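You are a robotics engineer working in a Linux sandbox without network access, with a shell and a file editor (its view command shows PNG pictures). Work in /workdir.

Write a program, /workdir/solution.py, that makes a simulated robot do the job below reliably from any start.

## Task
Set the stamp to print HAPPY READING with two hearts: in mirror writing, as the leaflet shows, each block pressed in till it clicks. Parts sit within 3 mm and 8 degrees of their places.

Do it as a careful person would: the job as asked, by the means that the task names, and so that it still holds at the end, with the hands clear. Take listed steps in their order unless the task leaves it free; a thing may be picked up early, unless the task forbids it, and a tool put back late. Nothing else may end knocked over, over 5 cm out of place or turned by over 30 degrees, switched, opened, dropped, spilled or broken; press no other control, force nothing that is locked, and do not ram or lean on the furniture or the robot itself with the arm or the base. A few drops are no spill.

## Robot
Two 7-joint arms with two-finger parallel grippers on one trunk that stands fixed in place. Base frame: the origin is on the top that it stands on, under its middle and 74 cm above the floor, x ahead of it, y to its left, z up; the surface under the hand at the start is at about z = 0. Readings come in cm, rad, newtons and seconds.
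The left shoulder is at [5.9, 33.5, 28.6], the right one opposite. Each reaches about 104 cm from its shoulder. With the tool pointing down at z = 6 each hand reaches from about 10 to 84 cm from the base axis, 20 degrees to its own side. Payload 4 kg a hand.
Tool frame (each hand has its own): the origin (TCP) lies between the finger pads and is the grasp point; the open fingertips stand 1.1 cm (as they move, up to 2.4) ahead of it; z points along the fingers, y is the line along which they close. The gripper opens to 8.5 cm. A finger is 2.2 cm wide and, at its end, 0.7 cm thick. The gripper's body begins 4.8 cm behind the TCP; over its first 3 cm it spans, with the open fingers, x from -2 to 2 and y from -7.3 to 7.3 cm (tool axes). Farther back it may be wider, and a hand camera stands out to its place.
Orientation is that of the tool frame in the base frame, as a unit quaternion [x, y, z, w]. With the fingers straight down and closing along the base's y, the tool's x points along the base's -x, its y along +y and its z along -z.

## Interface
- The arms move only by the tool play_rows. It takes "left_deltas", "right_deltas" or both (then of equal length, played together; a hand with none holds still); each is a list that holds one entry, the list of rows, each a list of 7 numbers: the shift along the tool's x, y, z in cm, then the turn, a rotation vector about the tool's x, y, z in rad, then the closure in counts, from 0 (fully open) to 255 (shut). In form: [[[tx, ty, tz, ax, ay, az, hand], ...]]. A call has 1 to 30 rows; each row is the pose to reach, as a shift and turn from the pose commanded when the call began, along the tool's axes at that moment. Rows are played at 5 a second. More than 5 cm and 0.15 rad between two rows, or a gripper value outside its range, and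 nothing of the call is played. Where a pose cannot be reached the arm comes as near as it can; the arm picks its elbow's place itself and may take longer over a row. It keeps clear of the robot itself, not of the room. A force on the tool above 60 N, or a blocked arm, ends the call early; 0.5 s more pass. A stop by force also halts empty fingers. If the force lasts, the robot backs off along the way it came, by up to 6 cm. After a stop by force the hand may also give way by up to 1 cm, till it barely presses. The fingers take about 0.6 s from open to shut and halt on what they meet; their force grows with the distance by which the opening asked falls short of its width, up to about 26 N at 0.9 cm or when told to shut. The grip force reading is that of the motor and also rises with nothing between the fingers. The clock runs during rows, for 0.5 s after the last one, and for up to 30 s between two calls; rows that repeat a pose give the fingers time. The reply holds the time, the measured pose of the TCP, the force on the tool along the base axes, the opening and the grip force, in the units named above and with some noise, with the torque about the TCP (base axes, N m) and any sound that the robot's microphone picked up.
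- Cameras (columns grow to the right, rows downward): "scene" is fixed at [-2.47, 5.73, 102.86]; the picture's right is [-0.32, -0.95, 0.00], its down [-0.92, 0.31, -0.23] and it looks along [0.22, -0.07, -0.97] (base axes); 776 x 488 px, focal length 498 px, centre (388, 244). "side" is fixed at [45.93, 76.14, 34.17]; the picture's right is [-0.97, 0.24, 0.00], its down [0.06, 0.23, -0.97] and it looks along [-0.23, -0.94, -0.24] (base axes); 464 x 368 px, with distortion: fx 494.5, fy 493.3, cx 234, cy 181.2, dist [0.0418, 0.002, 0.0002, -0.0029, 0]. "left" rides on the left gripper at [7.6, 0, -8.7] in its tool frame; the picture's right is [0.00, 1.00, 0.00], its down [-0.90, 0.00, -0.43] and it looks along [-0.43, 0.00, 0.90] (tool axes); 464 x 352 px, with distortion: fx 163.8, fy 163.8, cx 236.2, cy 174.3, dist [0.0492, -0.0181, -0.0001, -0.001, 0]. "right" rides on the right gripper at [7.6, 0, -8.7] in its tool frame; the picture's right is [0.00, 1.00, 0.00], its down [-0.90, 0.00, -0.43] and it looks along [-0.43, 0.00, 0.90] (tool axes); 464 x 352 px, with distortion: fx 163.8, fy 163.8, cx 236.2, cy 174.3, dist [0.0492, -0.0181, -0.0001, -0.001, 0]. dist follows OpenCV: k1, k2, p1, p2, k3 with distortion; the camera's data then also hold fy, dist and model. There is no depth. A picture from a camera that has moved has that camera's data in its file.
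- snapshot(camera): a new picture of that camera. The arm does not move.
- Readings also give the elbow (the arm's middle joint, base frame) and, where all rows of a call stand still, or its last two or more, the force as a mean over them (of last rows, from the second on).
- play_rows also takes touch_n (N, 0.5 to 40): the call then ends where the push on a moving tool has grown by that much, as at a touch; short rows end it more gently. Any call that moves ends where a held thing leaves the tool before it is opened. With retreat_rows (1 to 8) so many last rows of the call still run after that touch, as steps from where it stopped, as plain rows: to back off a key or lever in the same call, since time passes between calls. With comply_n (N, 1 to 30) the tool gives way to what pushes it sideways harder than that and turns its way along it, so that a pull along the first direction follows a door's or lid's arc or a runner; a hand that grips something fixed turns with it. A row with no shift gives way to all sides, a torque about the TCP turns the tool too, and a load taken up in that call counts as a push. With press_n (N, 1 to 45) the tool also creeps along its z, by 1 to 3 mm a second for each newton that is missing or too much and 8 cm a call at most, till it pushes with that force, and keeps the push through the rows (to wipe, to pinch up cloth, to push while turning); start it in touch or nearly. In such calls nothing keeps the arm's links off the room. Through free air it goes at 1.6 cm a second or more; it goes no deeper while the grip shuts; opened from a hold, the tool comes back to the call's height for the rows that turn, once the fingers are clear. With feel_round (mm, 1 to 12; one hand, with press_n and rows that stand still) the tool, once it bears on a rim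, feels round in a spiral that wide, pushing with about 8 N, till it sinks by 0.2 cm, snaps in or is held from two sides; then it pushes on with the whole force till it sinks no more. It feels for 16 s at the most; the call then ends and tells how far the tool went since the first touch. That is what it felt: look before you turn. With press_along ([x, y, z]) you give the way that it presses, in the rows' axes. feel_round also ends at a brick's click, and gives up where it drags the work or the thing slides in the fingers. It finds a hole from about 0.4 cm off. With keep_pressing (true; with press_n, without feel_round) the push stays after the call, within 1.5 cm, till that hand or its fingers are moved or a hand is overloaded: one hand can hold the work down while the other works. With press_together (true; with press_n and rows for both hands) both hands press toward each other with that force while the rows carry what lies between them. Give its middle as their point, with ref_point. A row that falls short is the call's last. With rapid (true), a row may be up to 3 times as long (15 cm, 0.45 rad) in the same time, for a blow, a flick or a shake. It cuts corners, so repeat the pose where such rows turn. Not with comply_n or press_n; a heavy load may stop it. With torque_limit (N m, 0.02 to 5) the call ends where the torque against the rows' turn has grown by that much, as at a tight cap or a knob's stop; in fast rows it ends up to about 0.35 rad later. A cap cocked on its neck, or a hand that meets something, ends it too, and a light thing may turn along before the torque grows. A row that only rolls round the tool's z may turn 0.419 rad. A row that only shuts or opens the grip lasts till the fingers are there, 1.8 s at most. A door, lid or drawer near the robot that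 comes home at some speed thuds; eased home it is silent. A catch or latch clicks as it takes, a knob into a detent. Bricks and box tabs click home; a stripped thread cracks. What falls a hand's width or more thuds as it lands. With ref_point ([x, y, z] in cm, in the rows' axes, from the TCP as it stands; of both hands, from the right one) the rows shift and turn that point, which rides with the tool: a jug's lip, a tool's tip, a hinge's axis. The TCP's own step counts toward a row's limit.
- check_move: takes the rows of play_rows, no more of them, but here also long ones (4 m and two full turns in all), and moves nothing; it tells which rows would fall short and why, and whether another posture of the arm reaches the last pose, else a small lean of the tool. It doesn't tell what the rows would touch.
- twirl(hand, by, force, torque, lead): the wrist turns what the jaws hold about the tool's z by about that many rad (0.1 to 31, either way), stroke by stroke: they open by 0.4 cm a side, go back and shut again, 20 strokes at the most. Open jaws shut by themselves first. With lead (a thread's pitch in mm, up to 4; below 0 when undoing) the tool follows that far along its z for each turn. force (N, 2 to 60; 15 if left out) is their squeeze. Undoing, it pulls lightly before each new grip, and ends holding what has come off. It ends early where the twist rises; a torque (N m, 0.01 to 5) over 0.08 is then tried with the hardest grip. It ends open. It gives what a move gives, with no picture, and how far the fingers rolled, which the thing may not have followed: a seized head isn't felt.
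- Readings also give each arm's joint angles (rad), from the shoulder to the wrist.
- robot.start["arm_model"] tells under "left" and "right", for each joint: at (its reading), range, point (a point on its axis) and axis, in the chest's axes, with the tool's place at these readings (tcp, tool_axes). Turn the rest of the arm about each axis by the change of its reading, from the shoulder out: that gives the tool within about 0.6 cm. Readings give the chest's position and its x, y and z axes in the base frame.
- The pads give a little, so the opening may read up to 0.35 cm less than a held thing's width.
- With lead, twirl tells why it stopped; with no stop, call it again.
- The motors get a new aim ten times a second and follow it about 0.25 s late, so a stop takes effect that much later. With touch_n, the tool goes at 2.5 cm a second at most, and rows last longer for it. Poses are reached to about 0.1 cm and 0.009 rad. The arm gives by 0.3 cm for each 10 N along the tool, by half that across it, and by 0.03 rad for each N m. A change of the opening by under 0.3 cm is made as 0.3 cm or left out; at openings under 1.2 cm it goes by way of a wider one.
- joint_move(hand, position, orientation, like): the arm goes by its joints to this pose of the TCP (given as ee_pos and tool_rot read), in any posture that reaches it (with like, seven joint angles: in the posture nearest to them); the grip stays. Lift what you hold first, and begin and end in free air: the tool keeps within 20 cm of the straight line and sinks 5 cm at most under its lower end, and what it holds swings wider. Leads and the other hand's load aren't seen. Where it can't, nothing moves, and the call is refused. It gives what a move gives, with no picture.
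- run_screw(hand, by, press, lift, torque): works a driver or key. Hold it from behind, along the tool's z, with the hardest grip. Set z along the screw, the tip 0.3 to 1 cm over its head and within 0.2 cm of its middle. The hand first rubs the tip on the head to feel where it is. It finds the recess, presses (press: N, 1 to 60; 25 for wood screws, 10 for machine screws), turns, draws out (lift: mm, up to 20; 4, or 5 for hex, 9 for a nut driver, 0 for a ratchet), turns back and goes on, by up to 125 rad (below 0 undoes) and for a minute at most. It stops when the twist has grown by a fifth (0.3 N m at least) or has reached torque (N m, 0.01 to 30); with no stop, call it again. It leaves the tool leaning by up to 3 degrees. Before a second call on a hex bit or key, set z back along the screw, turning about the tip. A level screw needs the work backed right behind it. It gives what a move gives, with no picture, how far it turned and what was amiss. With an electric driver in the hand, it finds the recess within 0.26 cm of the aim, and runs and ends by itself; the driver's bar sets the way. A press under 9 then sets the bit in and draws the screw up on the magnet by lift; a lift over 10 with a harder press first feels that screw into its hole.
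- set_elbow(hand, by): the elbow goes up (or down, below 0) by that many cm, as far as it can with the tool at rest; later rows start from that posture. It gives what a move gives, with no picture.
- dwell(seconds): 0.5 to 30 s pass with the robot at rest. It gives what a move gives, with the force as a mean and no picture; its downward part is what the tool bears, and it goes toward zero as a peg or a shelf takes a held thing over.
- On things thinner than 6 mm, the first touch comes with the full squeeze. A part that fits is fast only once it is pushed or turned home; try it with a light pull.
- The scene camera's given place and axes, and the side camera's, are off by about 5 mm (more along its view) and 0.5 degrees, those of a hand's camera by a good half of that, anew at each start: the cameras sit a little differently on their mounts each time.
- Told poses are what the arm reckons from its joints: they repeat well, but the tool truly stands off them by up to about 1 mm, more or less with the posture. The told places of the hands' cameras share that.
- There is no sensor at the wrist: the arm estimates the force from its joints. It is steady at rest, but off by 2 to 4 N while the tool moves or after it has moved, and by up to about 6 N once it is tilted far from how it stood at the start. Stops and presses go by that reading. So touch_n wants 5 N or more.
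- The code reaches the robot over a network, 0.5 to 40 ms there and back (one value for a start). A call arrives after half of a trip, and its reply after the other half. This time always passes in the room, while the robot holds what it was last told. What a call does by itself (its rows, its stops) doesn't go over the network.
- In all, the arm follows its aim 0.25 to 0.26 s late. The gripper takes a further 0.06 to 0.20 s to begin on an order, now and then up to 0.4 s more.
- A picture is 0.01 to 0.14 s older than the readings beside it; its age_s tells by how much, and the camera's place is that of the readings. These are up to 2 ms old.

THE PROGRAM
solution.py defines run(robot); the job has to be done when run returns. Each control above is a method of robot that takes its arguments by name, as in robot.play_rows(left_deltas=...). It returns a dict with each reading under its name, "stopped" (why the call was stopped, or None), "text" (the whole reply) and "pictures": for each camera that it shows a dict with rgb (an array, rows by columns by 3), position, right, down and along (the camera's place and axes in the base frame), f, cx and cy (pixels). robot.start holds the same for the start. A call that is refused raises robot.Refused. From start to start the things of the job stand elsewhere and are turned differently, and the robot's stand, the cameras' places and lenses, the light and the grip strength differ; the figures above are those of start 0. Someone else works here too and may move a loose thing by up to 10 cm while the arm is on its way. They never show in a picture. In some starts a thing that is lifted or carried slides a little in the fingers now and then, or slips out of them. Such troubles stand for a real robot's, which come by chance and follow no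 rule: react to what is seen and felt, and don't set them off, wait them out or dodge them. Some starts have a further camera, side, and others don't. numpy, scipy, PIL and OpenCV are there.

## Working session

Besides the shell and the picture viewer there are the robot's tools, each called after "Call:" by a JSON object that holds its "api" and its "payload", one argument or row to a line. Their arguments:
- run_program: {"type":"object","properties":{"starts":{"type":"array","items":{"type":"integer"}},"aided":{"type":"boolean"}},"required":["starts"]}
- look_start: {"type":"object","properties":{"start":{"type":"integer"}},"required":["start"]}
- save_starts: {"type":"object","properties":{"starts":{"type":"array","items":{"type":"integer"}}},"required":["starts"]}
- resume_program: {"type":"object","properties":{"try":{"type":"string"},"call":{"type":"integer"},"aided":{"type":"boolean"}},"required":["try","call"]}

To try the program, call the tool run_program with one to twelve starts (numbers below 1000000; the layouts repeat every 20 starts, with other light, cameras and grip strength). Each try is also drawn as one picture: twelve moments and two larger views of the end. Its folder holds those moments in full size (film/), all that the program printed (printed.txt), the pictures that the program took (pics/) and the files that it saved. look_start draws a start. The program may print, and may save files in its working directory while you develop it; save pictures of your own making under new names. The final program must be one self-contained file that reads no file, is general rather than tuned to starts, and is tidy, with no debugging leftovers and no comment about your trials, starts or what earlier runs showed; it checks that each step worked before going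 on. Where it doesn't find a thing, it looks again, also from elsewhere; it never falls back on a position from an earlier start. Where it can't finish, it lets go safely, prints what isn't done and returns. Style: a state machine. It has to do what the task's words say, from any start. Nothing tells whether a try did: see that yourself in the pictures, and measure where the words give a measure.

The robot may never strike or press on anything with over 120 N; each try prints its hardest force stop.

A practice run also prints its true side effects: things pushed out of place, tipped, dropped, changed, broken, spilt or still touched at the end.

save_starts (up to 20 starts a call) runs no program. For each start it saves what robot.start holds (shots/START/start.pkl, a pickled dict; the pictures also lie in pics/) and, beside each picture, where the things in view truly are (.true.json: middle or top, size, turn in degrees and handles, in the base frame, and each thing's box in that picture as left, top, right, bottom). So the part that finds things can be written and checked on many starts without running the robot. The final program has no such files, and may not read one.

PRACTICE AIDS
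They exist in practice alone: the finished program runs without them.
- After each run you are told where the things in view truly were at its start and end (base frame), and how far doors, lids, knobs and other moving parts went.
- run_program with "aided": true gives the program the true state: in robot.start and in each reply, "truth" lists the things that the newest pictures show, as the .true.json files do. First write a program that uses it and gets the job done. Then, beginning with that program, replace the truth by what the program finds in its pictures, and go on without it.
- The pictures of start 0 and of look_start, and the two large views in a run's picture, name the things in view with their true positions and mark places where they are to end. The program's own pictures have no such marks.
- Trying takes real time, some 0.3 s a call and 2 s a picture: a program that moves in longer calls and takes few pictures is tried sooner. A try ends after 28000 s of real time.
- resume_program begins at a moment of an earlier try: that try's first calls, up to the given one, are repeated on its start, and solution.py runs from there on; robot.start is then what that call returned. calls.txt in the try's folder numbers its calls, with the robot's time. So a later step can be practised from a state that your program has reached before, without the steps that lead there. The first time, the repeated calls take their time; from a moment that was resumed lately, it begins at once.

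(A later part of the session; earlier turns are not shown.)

View /workdir/dev/sc0.png

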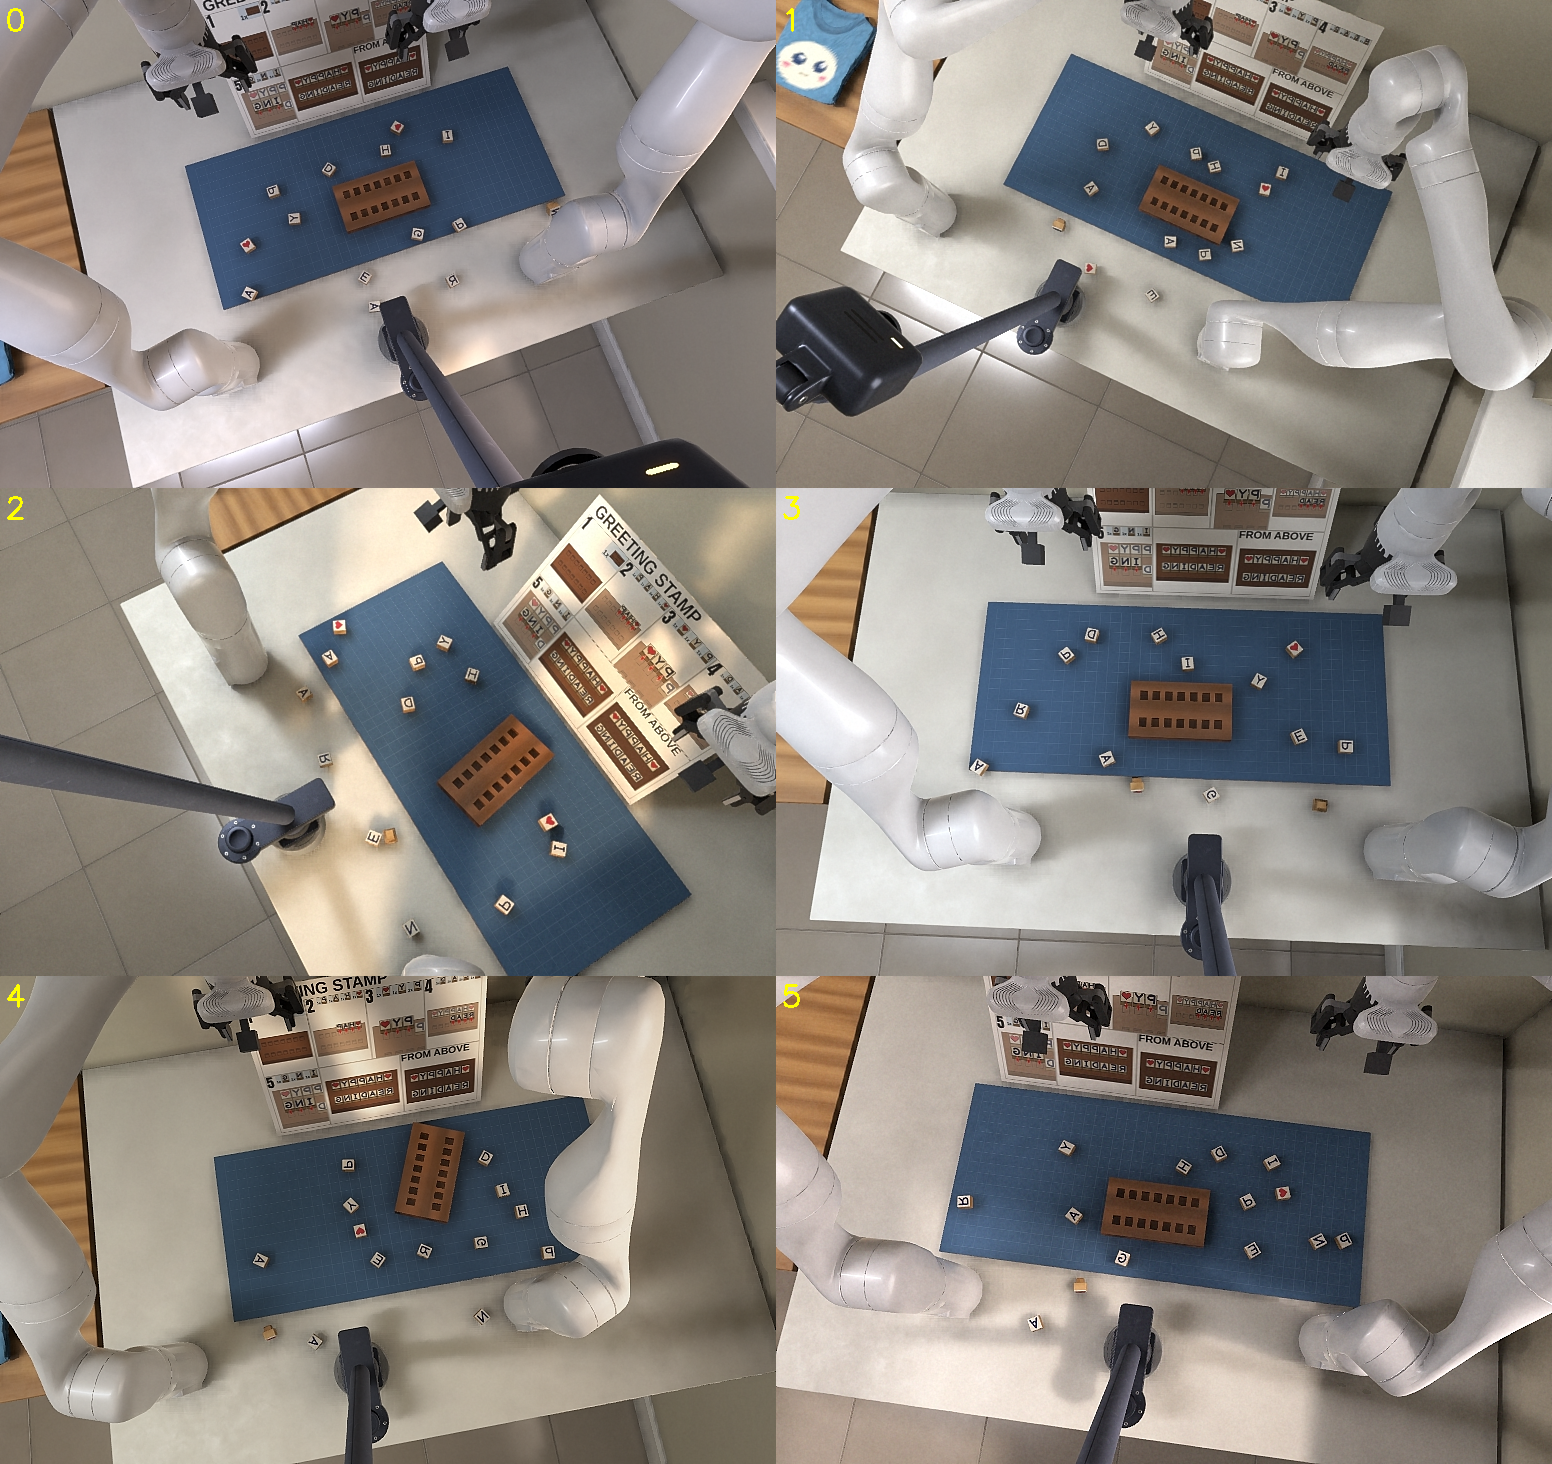

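View /workdir/dev/sc1.png

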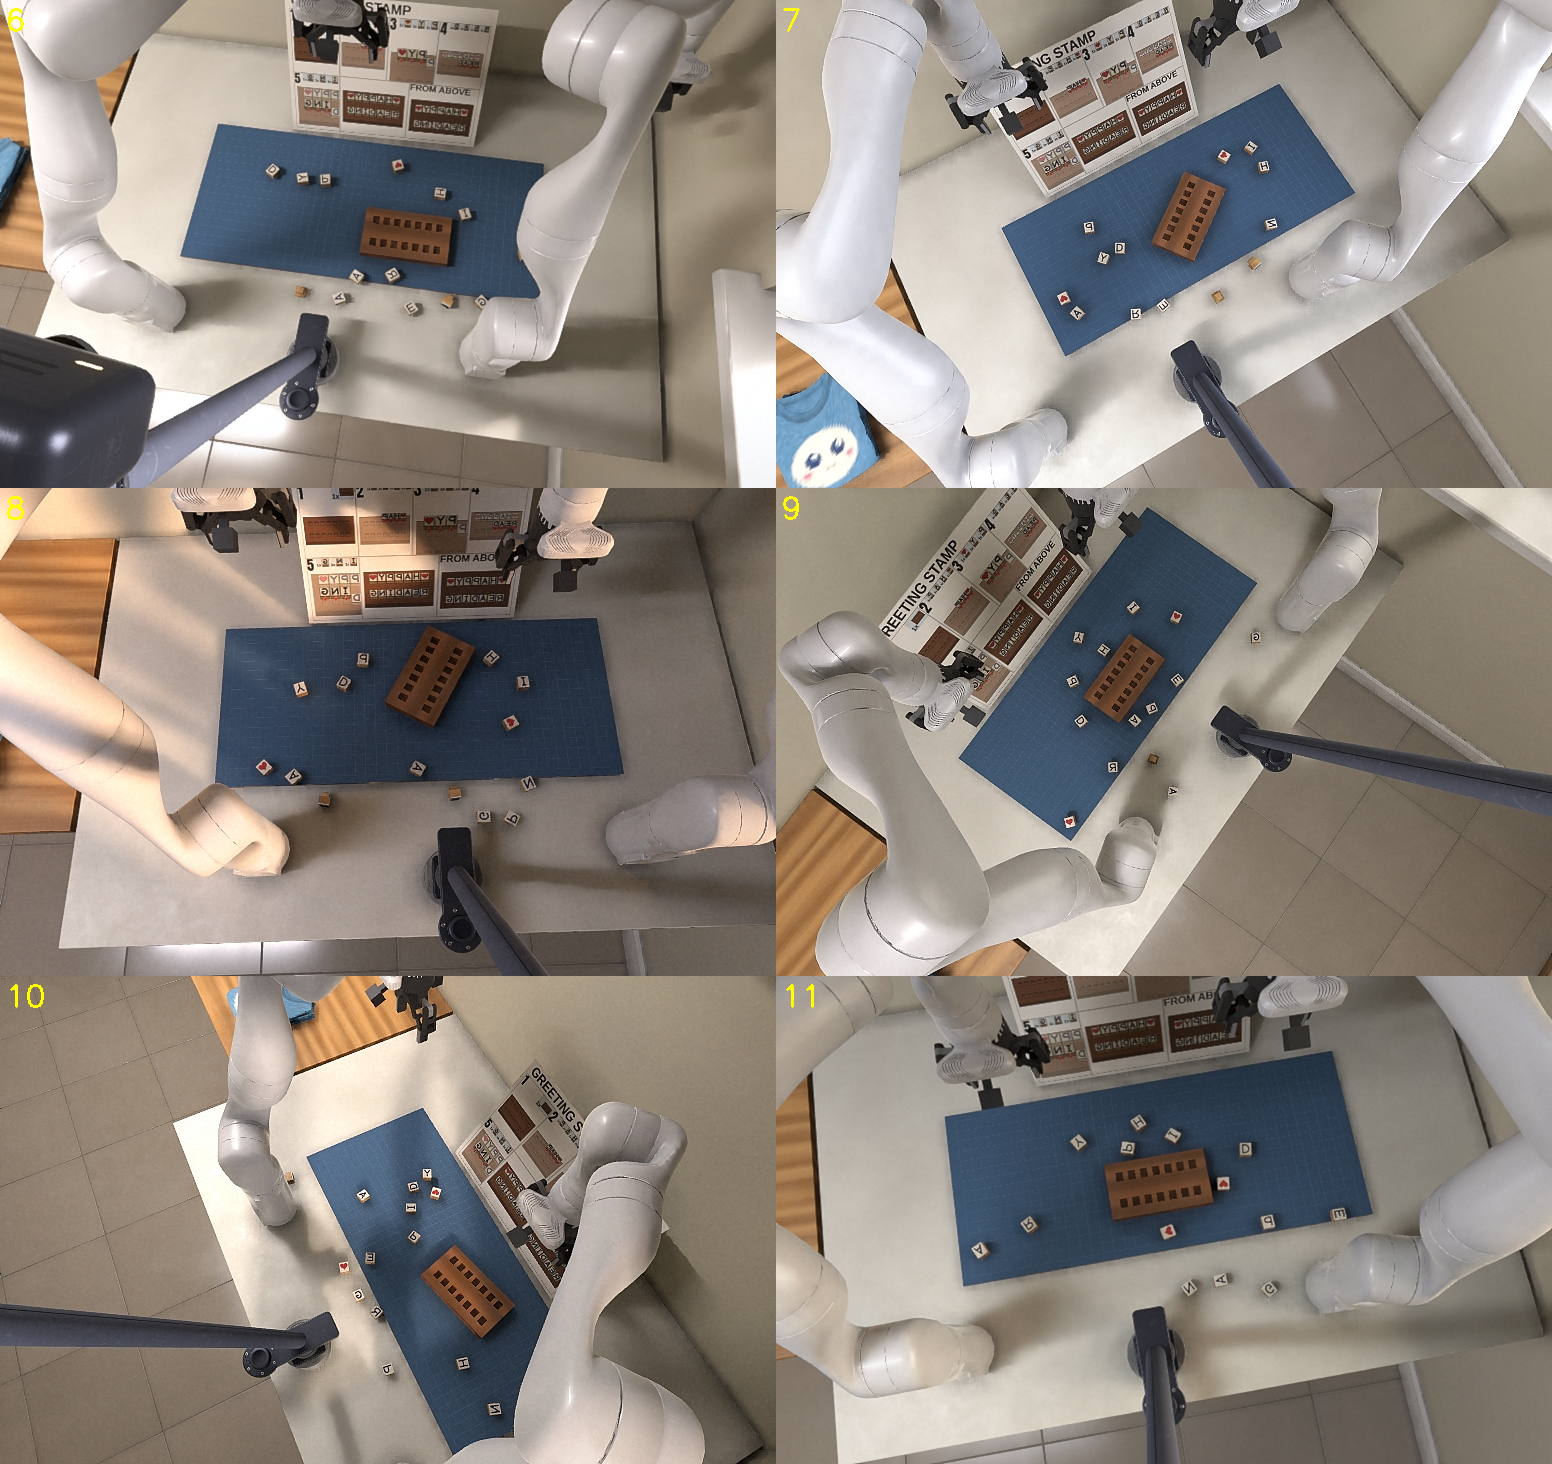

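View /workdir/dev/sc2.png

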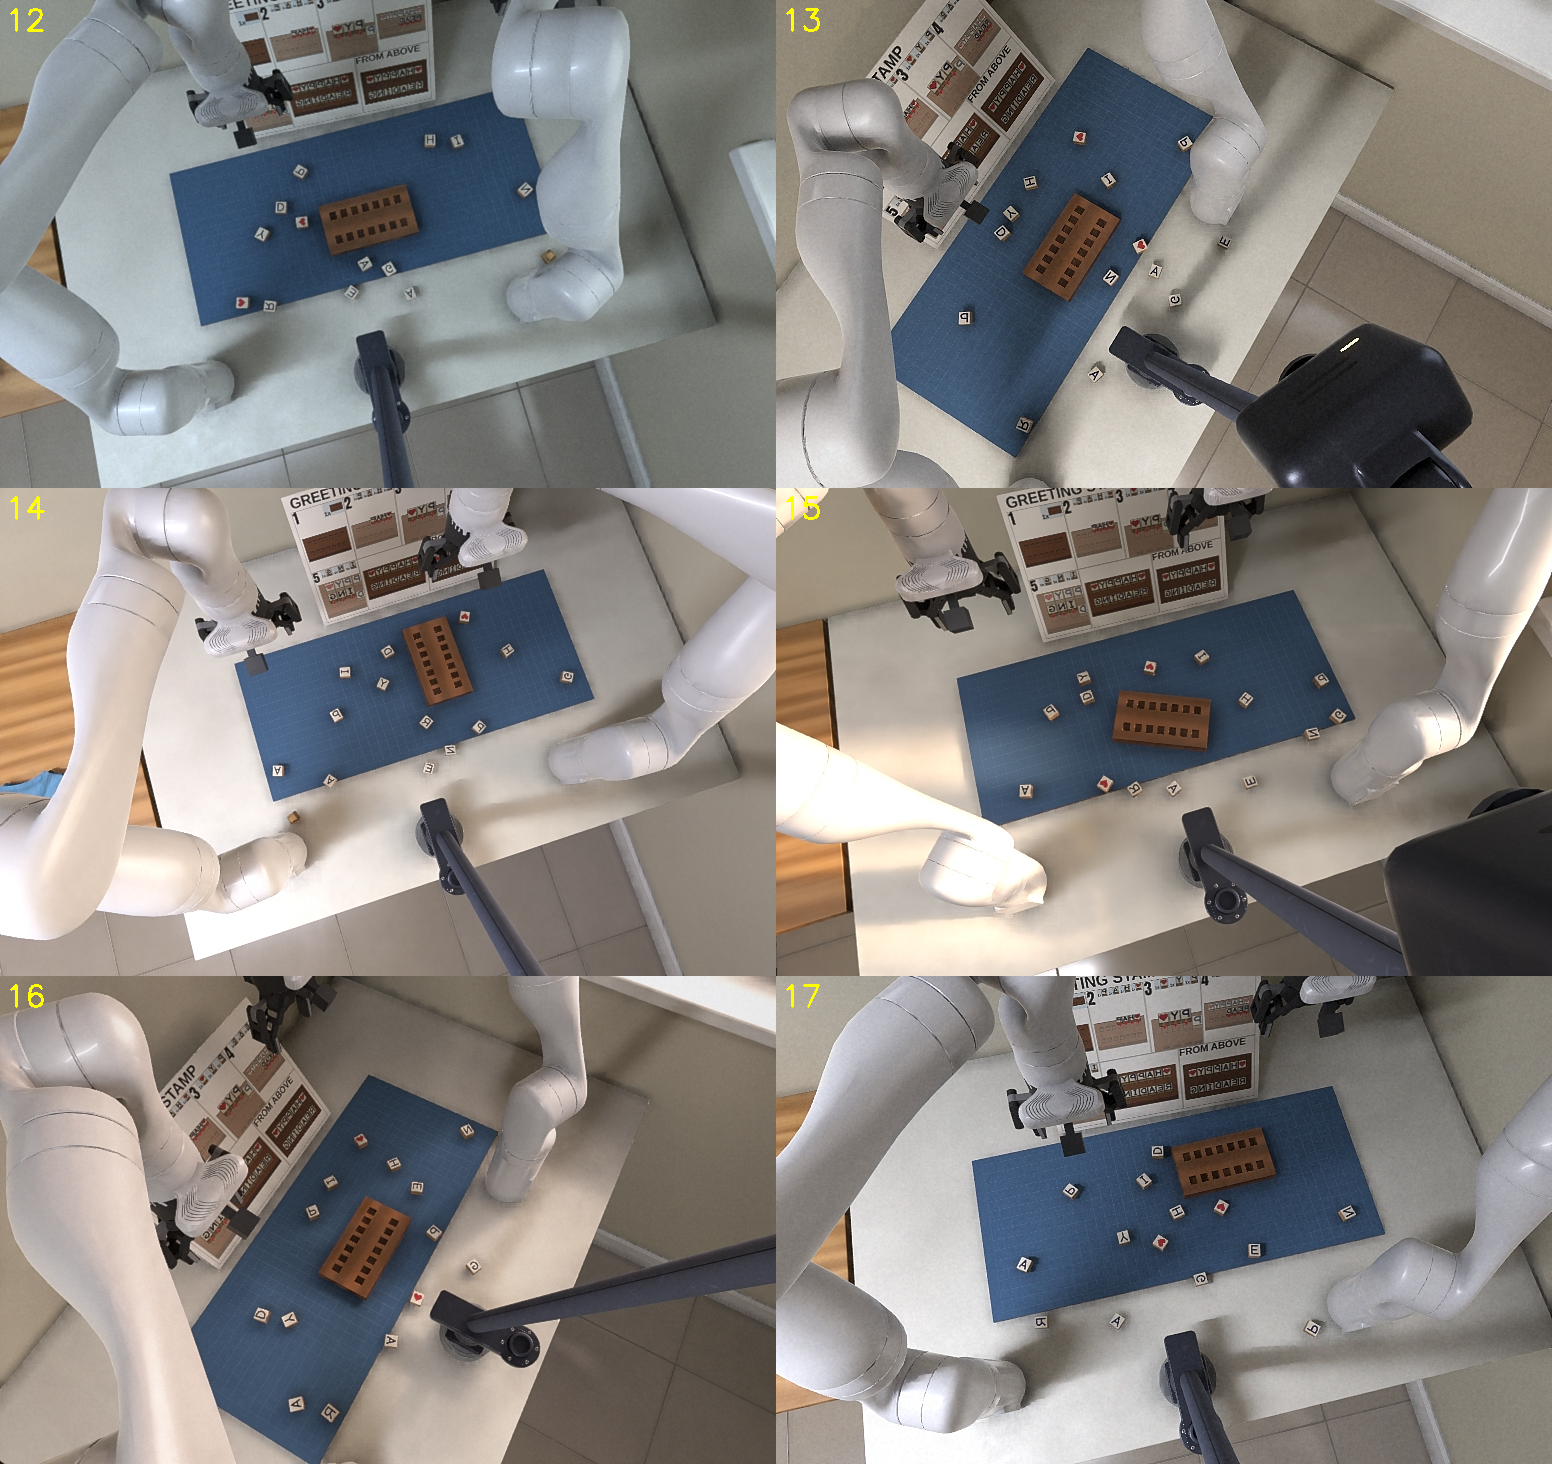

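Call:
{"api": "look_start", "payload": {
  "start": 2
}}

```text
clock: 0.0
left_ee_pos: [42.75, 17.01, 29.47]
left_tool_rot: [-0.001, 1.0, 0.0, 0.0]
left_ft_force: [0.0, 0.0, 0.0]
left_ft_torque: [0.0, 0.0, 0.0]
left_width: 8.5
left_finger_force: 0.1
left_joint angles: [-0.01, 0.286, -0.552, 1.607, 0.155, 1.29, 2.574]
left_elbow: [17.59, 33.8, 68.99]
right_ee_pos: [47.32, -26.82, 32.67]
right_tool_rot: [0.0, 1.0, 0.0, 0.0]
right_ft_force: [0.0, 0.0, 0.0]
right_ft_torque: [0.0, 0.0, 0.0]
right_width: 8.5
right_finger_force: 0.1
right_joint angles: [-0.63, 0.55, -1.302, 1.464, 0.529, 1.524, 2.485]
right_elbow: [22.79, -46.39, 64.78]
chest position: [-0.0, 0.01, 28.59]
chest axes: [[1.0, 0.0004, 0.0], [-0.0004, 1.0, 0.0], [0.0, 0.0, 1.0]]
pictures: runs/002_start2/pics/000_scene.png, runs/002_start2/pics/000_right.png, runs/002_start2/pics/000_left.png, runs/002_start2/pics/000_side.png
```

```bash
cd /workdir; python3 -c "
import pickle,cv2,numpy as np
s=pickle.load(open(f'shots/2/start.pkl','rb'))
im=s['pictures']['scene']['rgb'][:,:,::-1]
M=cv2.getRotationMatrix2D((620,170),52,4)
M[:,2]+=np.array([600-620,450-170])
cv2.imwrite('dev/a.png',cv2.warpAffine(im,M,(1200,900),flags=cv2.INTER_CUBIC))
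ims=[]
for i in (1,2,3,7,8,9):
    s=pickle.load(open(f'shots/{i}/start.pkl','rb'))
    ims.append(s['pictures']['side']['rgb'][:,:,::-1])
cv2.imwrite('dev/b.png',np.vstack([np.hstack(ims[:3]),np.hstack(ims[3:])]))
"
```

```text
(no output)
```

View /workdir/dev/a.png

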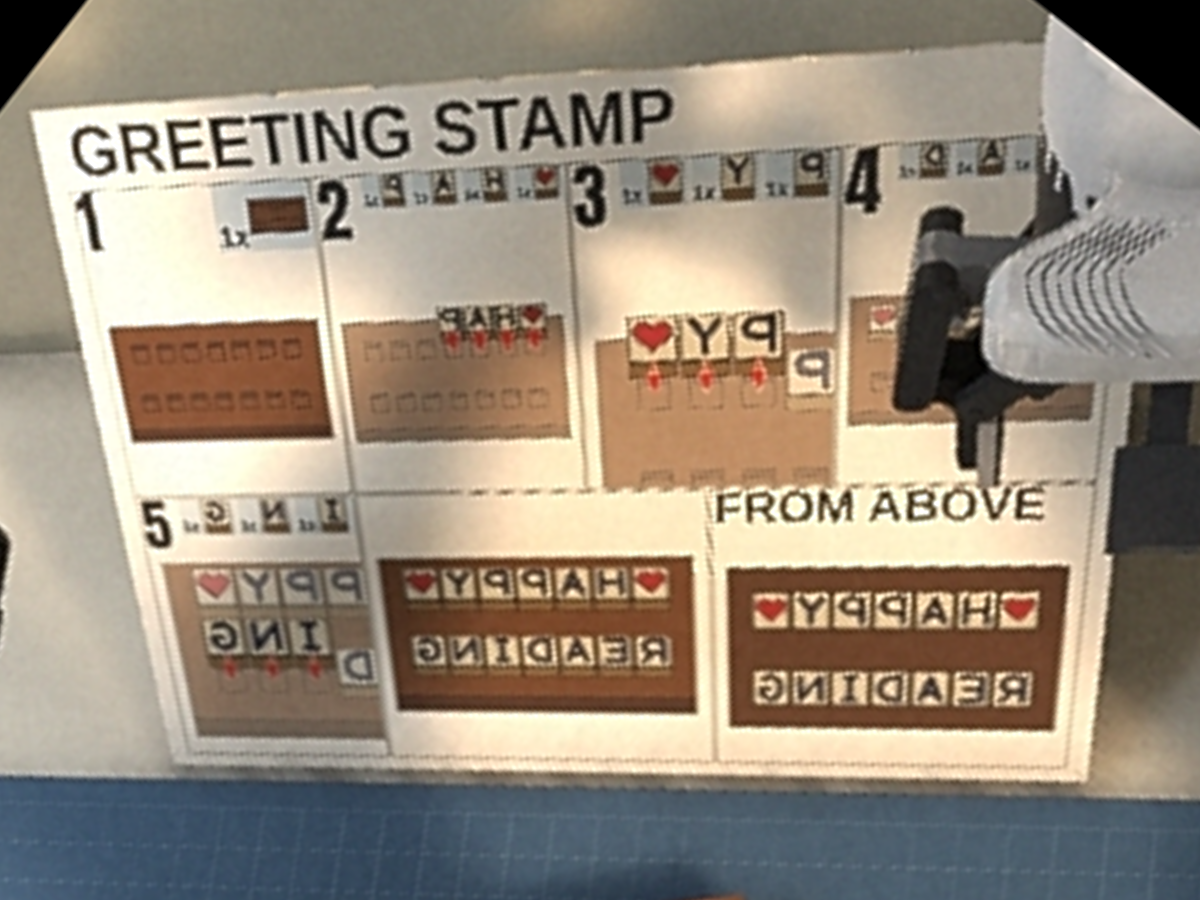

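View /workdir/dev/b.png

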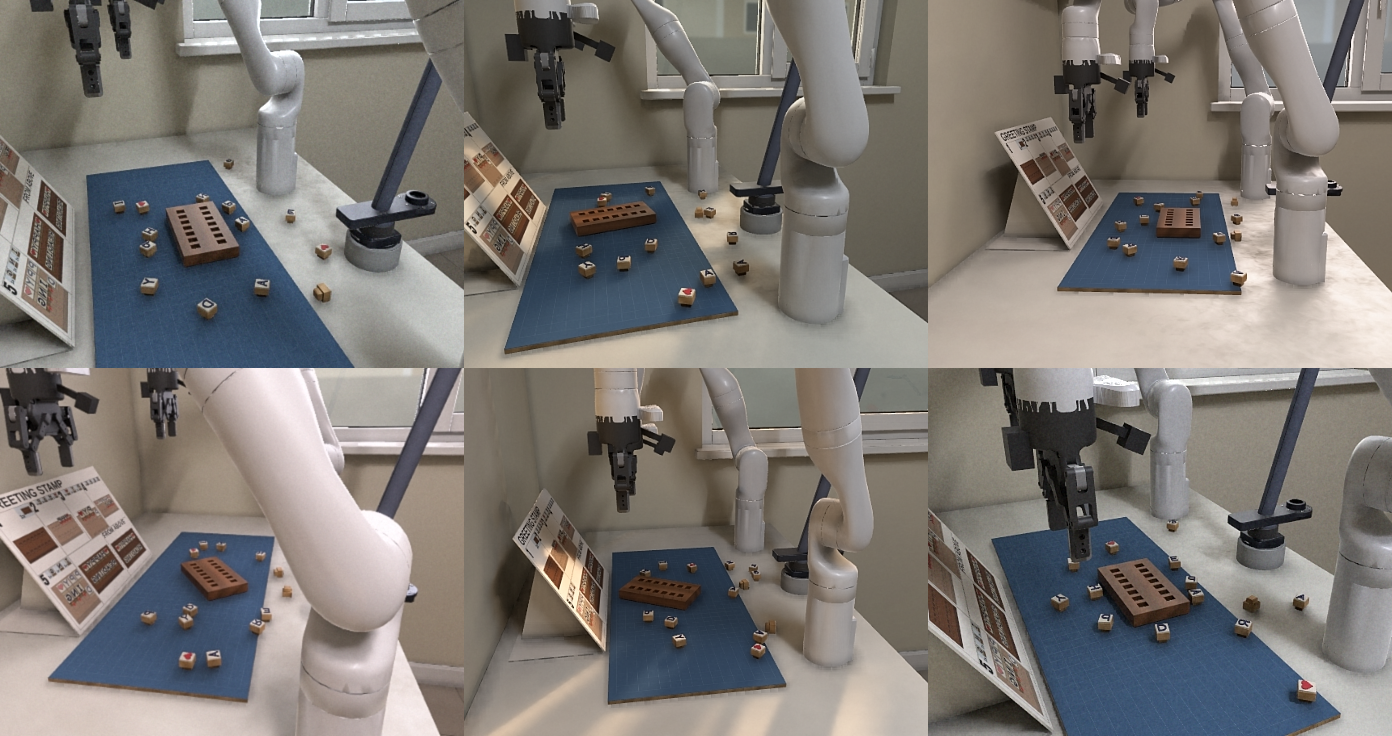

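View /workdir/runs/002_start2/pics/000_scene.png

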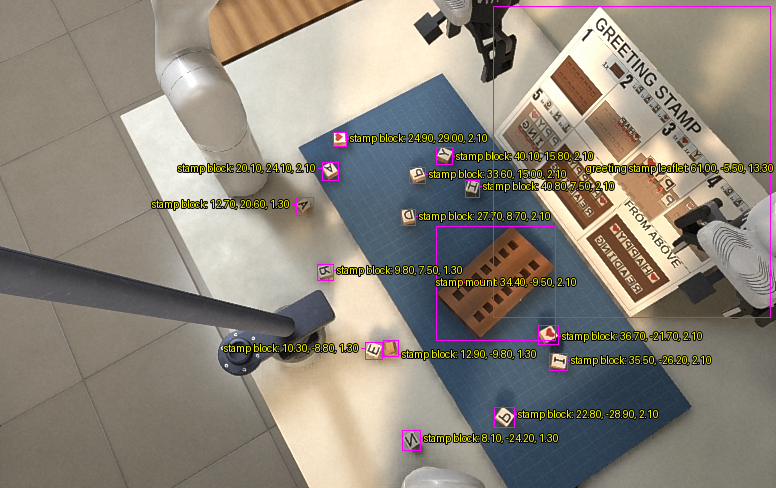

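```bash
cd /workdir; ls runs/002_start2 runs/002_start2/pics; cat shots/2/pics/000_right.true.json; echo; python3 -c "
import pickle,cv2,numpy as np
ims=[]
for i in (1,2,3,4,8,14):
    s=pickle.load(open(f'shots/{i}/start.pkl','rb'))
    ims.append(s['pictures']['right']['rgb'][:,:,::-1])
cv2.imwrite('dev/b.png',np.vstack([np.hstack(ims[:3]),np.hstack(ims[3:])]))
for i in range(20):
    s=pickle.load(open(f'shots/{i}/start.pkl','rb'))
    print(i,[(c,p['f'],p['cx'],p['cy'],p.get('dist')) for c,p in s['pictures'].items() if c in('left','right')], list(s['pictures']))
"
```

```text
runs/002_start2:
pics

runs/002_start2/pics:
000_left.json
000_left.png
000_right.json
000_right.png
000_scene.json
000_scene.png
000_side.json
000_side.png
{"time_s": 0.0, "things": [{"name": "stamp mount", "centre": [34.4, -9.5, 2.1], "size": [18.4, 10.4, 2.6], "yaw": -169.0, "tilt": 0, "foot_top_z": [0.8, 3.4], "box": [292, -10, 359, 119]}, {"name": "stamp block", "centre": [36.7, -21.7, 2.1], "size": [2.1, 2.3, 2.5], "yaw": -93.0, "tilt": 0, "foot_top_z": [0.8, 3.3], "box": [254, 71, 266, 85]}, {"name": "stamp block", "centre": [40.8, 7.5, 2.1], "size": [2.1, 2.3, 2.5], "yaw": -49.0, "tilt": 0, "foot_top_z": [0.8, 3.3], "box": [387, 91, 407, 108]}, {"name": "stamp block", "centre": [12.7, 20.6, 1.3], "size": [2.1, 2.3, 2.5], "yaw": -83.0, "tilt": 0, "foot_top_z": [0.0, 2.5]}, {"name": "stamp block", "centre": [33.6, 15.0, 2.1], "size": [2.1, 2.3, 2.5], "yaw": -99.0, "tilt": 0, "foot_top_z": [0.8, 3.3], "box": [436, 51, 461, 68]}, {"name": "stamp block", "centre": [22.8, -28.9, 2.1], "size": [2.1, 2.3, 2.5], "yaw": -160.0, "tilt": 0, "foot_top_z": [0.8, 3.3], "box": [213, -30, 231, -7]}, {"name": "stamp block", "centre": [40.1, 15.8, 2.1], "size": [2.1, 2.3, 2.5], "yaw": 33.0, "tilt": 0, "foot_top_z":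 [0.8, 3.3], "box": [426, 88, 447, 104]}, {"name": "stamp block", "centre": [24.9, 29.0, 2.1], "size": [2.1, 2.3, 2.5], "yaw": 63.0, "tilt": 0, "foot_top_z": [0.8, 3.3]}, {"name": "stamp block", "centre": [9.8, 7.5, 1.3], "size": [2.1, 2.3, 2.5], "yaw": 75.0, "tilt": 0, "foot_top_z": [0.0, 2.5]}, {"name": "stamp block", "centre": [10.3, -8.8, 1.3], "size": [2.1, 2.3, 2.5], "yaw": -143.0, "tilt": 0, "foot_top_z": [0.0, 2.5]}, {"name": "stamp block", "centre": [20.1, 24.1, 2.1], "size": [2.1, 2.3, 2.5], "yaw": -176.0, "tilt": 0, "foot_top_z": [0.8, 3.3]}, {"name": "stamp block", "centre": [27.7, 8.7, 2.1], "size": [2.1, 2.3, 2.5], "yaw": -19.0, "tilt": 0, "foot_top_z": [0.8, 3.3], "box": [418, 9, 444, 33]}, {"name": "stamp block", "centre": [35.5, -26.2, 2.1], "size": [2.1, 2.3, 2.5], "yaw": 46.0, "tilt": 0, "foot_top_z": [0.8, 3.3], "box": [231, 61, 246, 80]}, {"name": "stamp block", "centre": [8.1, -24.2, 1.3], "size": [2.1, 2.3, 2.5], "yaw": 0.0, "tilt": 0, "foot_top_z": [0.0, 2.5]}, {"name": "stamp block", "centre": [12.9, -9.8, 1.3], "size": [2.1, 2.3, 2.5], "yaw": 161.0, "tilt": 180, "foot_top_z": [0.0, 2.5]}, {"name": "greeting stamp leaflet", "centre": [61.0, -5.5, 13.3], "size": [42.0, 19.3, 26.5], "yaw": -90.0, "tilt": 0, "foot_top_z": [0.0, 26.5], "box": [236, 146, 496, 292]}]}
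0 [('right', 163.8, 236.2, 174.3, array([ 0.0492, -0.0181, -0.0001, -0.001 ,  0.    ])), ('left', 163.8, 236.2, 174.3, array([ 0.0492, -0.0181, -0.0001, -0.001 ,  0.    ]))] ['scene', 'right', 'left', 'side']
1 [('right', 163.8, 236.2, 174.3, array([ 0.0492, -0.0181, -0.0001, -0.001 ,  0.    ])), ('left', 163.8, 236.2, 174.3, array([ 0.0492, -0.0181, -0.0001, -0.001 ,  0.    ]))] ['scene', 'right', 'left', 'side']
2 [('right', 163.8, 236.2, 174.3, array([ 0.0492, -0.0181, -0.0001, -0.001 ,  0.    ])), ('left', 163.8, 236.2, 174.3, array([ 0.0492, -0.0181, -0.0001, -0.001 ,  0.    ]))] ['scene', 'right', 'left', 'side']
3 [('right', 163.8, 236.2, 174.3, array([ 0.0492, -0.0181, -0.0001, -0.001 ,  0.    ])), ('left', 163.8, 236.2, 174.3, array([ 0.0492, -0.0181, -0.0001, -0.001 ,  0.    ]))] ['scene', 'right', 'left', 'side']
4 [('right', 163.8, 236.2, 174.3, array([ 0.0492, -0.0181, -0.0001, -0.001 ,  0.    ])), ('left', 163.8, 236.2, 174.3, array([ 0.0492, -0.0181, -0.0001, -0.001 ,  0.    ]))] ['scene', 'right', 'left', 'side']
5 [('right', 163.8, 236.2, 174.3, array([ 0.0492, -0.0181, -0.0001, -0.001 ,  0.    ])), ('left', 163.8, 236.2, 174.3, array([ 0.0492, -0.0181, -0.0001, -0.001 ,  0.    ]))] ['scene', 'right', 'left', 'side']
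6 [('right', 163.8, 236.2, 174.3, array([ 0.0492, -0.0181, -0.0001, -0.001 ,  0.    ])), ('left', 163.8, 236.2, 174.3, array([ 0.0492, -0.0181, -0.0001, -0.001 ,  0.    ]))] ['scene', 'right', 'left', 'side']
7 [('right', 163.8, 236.2, 174.3, array([ 0.0492, -0.0181, -0.0001, -0.001 ,  0.    ])), ('left', 163.8, 236.2, 174.3, array([ 0.0492, -0.0181, -0.0001, -0.001 ,  0.    ]))] ['scene', 'right', 'left', 'side']
8 [('right', 163.8, 236.2, 174.3, array([ 0.0492, -0.0181, -0.0001, -0.001 ,  0.    ])), ('left', 163.8, 236.2, 174.3, array([ 0.0492, -0.0181, -0.0001, -0.001 ,  0.    ]))] ['scene', 'right', 'left', 'side']
9 [('right', 163.8, 236.2, 174.3, array([ 0.0492, -0.0181, -0.0001, -0.001 ,  0.    ])), ('left', 163.8, 236.2, 174.3, array([ 0.0492, -0.0181, -0.0001, -0.001 ,  0.    ]))] ['scene', 'right', 'left', 'side']
10 [('right', 163.8, 236.2, 174.3, array([ 0.0492, -0.0181, -0.0001, -0.001 ,  0.    ])), ('left', 163.8, 236.2, 174.3, array([ 0.0492, -0.0181, -0.0001, -0.001 ,  0.    ]))] ['scene', 'right', 'left', 'side']
11 [('right', 163.8, 236.2, 174.3, array([ 0.0492, -0.0181, -0.0001, -0.001 ,  0.    ])), ('left', 163.8, 236.2, 174.3, array([ 0.0492, -0.0181, -0.0001, -0.001 ,  0.    ]))] ['scene', 'right', 'left', 'side']
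12 [('right', 163.8, 236.2, 174.3, array([ 0.0492, -0.0181, -0.0001, -0.001 ,  0.    ])), ('left', 163.8, 236.2, 174.3, array([ 0.0492, -0.0181, -0.0001, -0.001 ,  0.    ]))] ['scene', 'right', 'left', 'side']
13 [('right', 163.8, 236.2, 174.3, array([ 0.0492, -0.0181, -0.0001, -0.001 ,  0.    ])), ('left', 163.8, 236.2, 174.3, array([ 0.0492, -0.0181, -0.0001, -0.001 ,  0.    ]))] ['scene', 'right', 'left', 'side']
14 [('right', 163.8, 236.2, 174.3, array([ 0.0492, -0.0181, -0.0001, -0.001 ,  0.    ])), ('left', 163.8, 236.2, 174.3, array([ 0.0492, -0.0181, -0.0001, -0.001 ,  0.    ]))] ['scene', 'right', 'left', 'side']
15 [('right', 163.8, 236.2, 174.3, array([ 0.0492, -0.0181, -0.0001, -0.001 ,  0.    ])), ('left', 163.8, 236.2, 174.3, array([ 0.0492, -0.0181, -0.0001, -0.001 ,  0.    ]))] ['scene', 'right', 'left', 'side']
16 [('right', 163.8, 236.2, 174.3, array([ 0.0492, -0.0181, -0.0001, -0.001 ,  0.    ])), ('left', 163.8, 236.2, 174.3, array([ 0.0492, -0.0181, -0.0001, -0.001 ,  0.    ]))] ['scene', 'right', 'left', 'side']
17 [('right', 163.8, 236.2, 174.3, array([ 0.0492, -0.0181, -0.0001, -0.001 ,  0.    ])), ('left', 163.8, 236.2, 174.3, array([ 0.0492, -0.0181, -0.0001, -0.001 ,  0.    ]))] ['scene', 'right', 'left', 'side']
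18 [('right', 163.8, 236.2, 174.3, array([ 0.0492, -0.0181, -0.0001, -0.001 ,  0.    ])), ('left', 163.8, 236.2, 174.3, array([ 0.0492, -0.0181, -0.0001, -0.001 ,  0.    ]))] ['scene', 'right', 'left', 'side']
19 [('right', 163.8, 236.2, 174.3, array([ 0.0492, -0.0181, -0.0001, -0.001 ,  0.    ])), ('left', 163.8, 236.2, 174.3, array([ 0.0492, -0.0181, -0.0001, -0.001 ,  0.    ]))] ['scene', 'right', 'left', 'side']
```

View /workdir/dev/b.png

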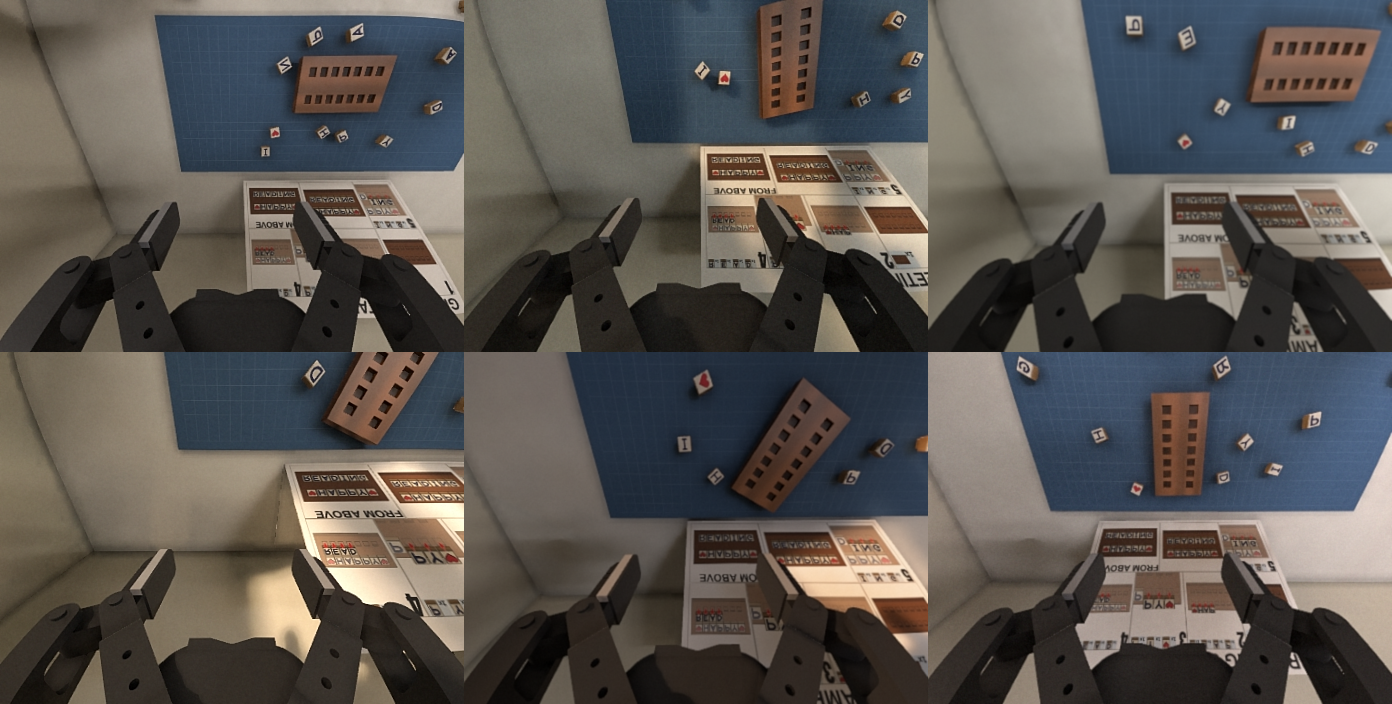

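```bash
cd /workdir; cat > dev/xlib.py <<'EOF'
import numpy as np, pickle, time, os
from scipy.spatial.transform import Rotation as Rot
def Rz(a): return Rot.from_euler('z',a).as_matrix()
DOWN=np.diag([-1.,1,-1])
def down(yaw=0,tilt=0):
    return Rz(np.radians(yaw))@DOWN@Rot.from_euler('y',np.radians(tilt)).as_matrix()
class X:
    def __init__(s,robot):
        s.r=robot; s.last=robot.start; s.n=0
        s.cmd={h:s.pose(h) for h in ('left','right')}
        s.grip={'left':0,'right':0}
        s.shots=[]
    def pose(s,h):
        return np.array(s.last[h+'_ee_pos'],float),Rot.from_quat(s.last[h+'_tool_rot']).as_matrix()
    def go(s,h,p,R=None,grip=None,step=4.0,hold=1,**kw):
        p=np.array(p,float)
        while True:
            p0,R0=s.cmd[h]
            if R is None: R=R0
            g=s.grip[h] if grip is None else grip
            d=R0.T@(p-p0); w=Rot.from_matrix(R0.T@R).as_rotvec()
            n=int(max(1,np.ceil(np.linalg.norm(d)/step),np.ceil(np.linalg.norm(w)/0.14)))
            m=min(n,28)
            rows=[[*(d*k/n),*(w*k/n),g] for k in range(1,m+1)]
            rows+= [rows[-1]]*hold
            t=time.time()
            s.last=s.r.play_rows(**{h+'_deltas':[[list(map(float,r)) for r in rows]]},**kw)
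            s.grip[h]=g
            s.cmd[h]=(p0+R0@d*m/n,R0@Rot.from_rotvec(w*m/n).as_matrix())
            pm,Rm=s.pose(h)
            print('go',h,np.round(s.cmd[h][0],2),'err',np.round(pm-s.cmd[h][0],2),np.round(Rot.from_matrix(Rm@s.cmd[h][1].T).as_rotvec(),4),'stop',s.last['stopped'],'F',s.last[h+'_ft_force'],'w',s.last[h+'_width'],s.last[h+'_finger_force'],'clk',s.last['clock'],'wall %.1f'%(time.time()-t),list(s.last.get('pictures',{})))
            if s.last['stopped']: s.cmd[h]=s.pose(h); return s.last
            if m==n: return s.last
    def snap(s,cam,tag=''):
        t=time.time()
        r=s.r.snapshot(camera=cam)
        d={k:v for k,v in r.items()}
        d['tag']=tag; d['cam']=cam
        s.shots.append(d)
        print('snap',cam,tag,'wall %.1f'%(time.time()-t))
        return r
    def save(s):
        pickle.dump(s.shots,open('shots.pkl','wb'))
EOF
cat > solution.py <<'EOF'
import sys; sys.path.insert(0,'/workdir/dev')
from xlib import *
def run(robot):
    x=X(robot)
    print(os.getcwd(), [a for a in dir(robot) if not a.startswith('_')])
    x.go('left',[35,35,25],down())
    print(x.last['text'])
    x.go('right',[33,4.5,8],down())
    r=x.snap('right','mount'); print(r['text'], r.keys())
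    x.go('right',[33,4.5,6],down(90)); x.snap('right','mount90')
    x.go('right',[33,4.5,8],down(0))
    x.go('right',[40,-16.2,5],down(0)); x.snap('right','heart')
    x.go('right',[30,-10,12],down(0))
    x.go('right',[17,-20.7,8],down(0,0)); x.snap('right','upside')
    x.go('right',[17,-18,8],down(-90,0)); x.snap('right','upside')
    x.go('right',[25,-10,14],down(0,0));
    x.go('right',[20,11.8,8],down(0,0)); x.snap('right','side')
    x.go('right',[16,11.8,4],down(0,0)); x.snap('right','side')
    x.snap('scene'); x.snap('side')
    x.save()
EOF
```

```text
(no output)
```

Call:
{"api": "run_program", "payload": {
  "starts": [3],
  "aided": true
}}

```text
start 3: the program ran to its end; ended at 26 s after 20 calls; force stops 0; side effects: none; picture: runs/003_start3/film.png
truly, at the start (base frame, cm): stamp mount middle [29.5, 4.5, 2.1], turned -90.0 degrees; stamp block middle [42.1, -16.2, 2.1], turned -51.0 degrees; stamp block middle [43.8, 9.0, 2.1], turned -147.0 degrees; stamp block middle [20.2, 17.3, 2.1], turned -154.0 degrees; stamp block middle [39.4, 26.0, 2.1], turned 132.0 degrees; stamp block middle [24.0, -25.1, 2.1], turned 0.0 degrees; stamp block middle [35.6, -9.6, 2.1], turned -118.0 degrees; stamp block middle [15.9, 11.8, 1.1], turned -174.0 degrees; stamp block middle [28.5, 33.4, 2.1], turned 74.0 degrees; stamp block middle [25.5, -16.8, 2.1], turned 115.0 degrees; stamp block middle [17.8, 40.0, 2.1], turned 60.0 degrees; stamp block middle [43.5, 21.6, 2.1], turned -102.0 degrees; stamp block middle [38.5, 3.5, 2.1], turned -83.0 degrees; stamp block middle [13.5, -20.7, 1.3], turned 174.0 degrees; stamp block middle [14.6, -1.4, 1.3], turned 33.0 degrees; greeting stamp leaflet middle [62.8, 0.6, 13.3],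 turned -90.0 degrees
truly, at the end (base frame, cm): stamp mount middle [29.5, 4.5, 2.1], turned -90.0 degrees; stamp block middle [42.1, -16.2, 2.1], turned -51.0 degrees; stamp block middle [43.8, 9.0, 2.1], turned -147.0 degrees; stamp block middle [20.2, 17.3, 2.1], turned -154.0 degrees; stamp block middle [39.4, 26.0, 2.1], turned 132.0 degrees; stamp block middle [24.0, -25.1, 2.1], turned 0.0 degrees; stamp block middle [35.6, -9.6, 2.1], turned -118.0 degrees; stamp block middle [15.9, 11.8, 1.1], turned -174.0 degrees; stamp block middle [28.5, 33.4, 2.1], turned 74.0 degrees; stamp block middle [25.5, -16.8, 2.1], turned 115.0 degrees; stamp block middle [17.8, 40.0, 2.1], turned 60.0 degrees; stamp block middle [43.5, 21.6, 2.1], turned -102.0 degrees; stamp block middle [38.5, 3.5, 2.1], turned -83.0 degrees; stamp block middle [13.5, -20.7, 1.3], turned 174.0 degrees; stamp block middle [14.6, -1.4, 1.3], turned 33.0 degrees; project board middle [34.0, 4.5, 0.4], turned -90.0 degrees
fused', 'start']
go left [35. 35. 25.] err [0.07 0.01 0.  ] [-0.    -0.002 -0.   ] stop None F [1.0, 0.4, 0.0] w 8.5 0.1 clk 2.2 wall 1.2 []
clock: 2.2
left_ee_pos: [35.07, 35.01, 25.0]
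left_tool_rot: [0.0, 1.0, 0.0, 0.001]
left_ft_force: [1.0, 0.4, 0.0]
left_ft_torque: [0.03, 0.03, -0.02]
left_width: 8.5
left_finger_force: 0.1
left_joint angles: [-1.14, 0.131, -1.157, 2.0, 0.134, 1.091, 3.063]
left_elbow: [7.19, 37.89, 70.4]
right_ee_pos: [41.12, -20.6, 27.88]
right_tool_rot: [0.0, 1.0, 0.0, 0.0]
right_ft_force: [0.1, 0.0, 0.2]
right_ft_torque: [0.0, 0.0, -0.04]
right_width: 8.5
right_finger_force: 0.0
right_joint angles: [-0.396, 0.316, -0.956, 1.721, 0.271, 1.246, 2.517]
right_elbow: [17.3, -38.59, 68.71]
left joints allow a turn about the tool's z of: [1.396, -6.109]
chest position: [-0.0, 0.01, 28.6]
chest axes: [[1.0, 0.0, 0.0], [0.0, 1.0, 0.0], [0.0, 0.0, 1.0]]
go right [33.   4.5  8. ] err [-0.12  0.05 -0.01] [-0.002  0.     0.002] stop None F [0.3, 0.4, -0.1] w 8.5 0.2 clk 4.9 wall 1.4 []
snap right mount wall 0.5
taken dict_keys(['stopped', 'text', 'taken', 'truth', 'pictures'])
go right [33.   4.5  6. ] err [-0.03 -0.02  0.03] [0.0042 0.0042 0.    ] stop None F [0.4, -0.5, -0.4] w 8.5 0.0 clk 8.0 wall 1.7 []
snap right mount90 wall 0.5
go right [33.   4.5  8. ] err [-0.06 -0.05  0.06] [-0.002  0.    -0.004] stop None F [1.2, 0.8, -2.7] w 8.5 0.2 clk 11.2 wall 1.8 []
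go right [ 40.  -16.2   5. ] err [-0.06 -0.05  0.  ] [-0.002  0.    -0.004] stop None F [0.4, 1.3, -0.4] w 8.5 0.0 clk 13.3 wall 1.2 []
snap right heart wall 0.5
go right [ 30. -10.  12.] err [-0.09 -0.04  0.06] [-0.002 -0.002 -0.002] stop None F [-0.7, 0.6, 0.7] w 8.5 0.0 clk 14.8 wall 0.9 []
go right [ 17.  -20.7   8. ] err [3.23 2.69 1.07] [ 0.    -0.002 -0.002] stop None F [-0.7, 0.5, -1.1] w 8.5 0.0 clk 16.6 wall 1.0 []
snap right upside wall 0.4
go right [ 17. -18.   8.] err [3.24 2.75 1.03] [ 0.0028  0.0028 -0.    ] stop None F [0.0, -0.6, -0.3] w 8.5 0.0 clk 19.7 wall 1.7 []
snap right upside wall 0.5
go right [ 25. -10.  14.] err [3.31 2.68 1.09] [-0.002  0.004  0.002] stop None F [-1.0, -0.4, -0.7] w 8.5 0.0 clk 22.9 wall 1.7 []
go right [20.  11.8  8. ] err [3.24 2.69 1.08] [-0.004  0.004  0.002] stop None F [0.0, -0.2, -0.1] w 8.5 0.0 clk 24.8 wall 1.1 []
snap right side wall 0.5
go right [16.  11.8  4. ] err [3.24 2.67 1.08] [-0.002  0.004  0.   ] stop None F [0.7, 1.1, 1.1] w 8.5 0.1 clk 26.0 wall 0.7 []
snap right side wall 0.4
snap scene  wall 0.6
snap side  wall 0.3
```

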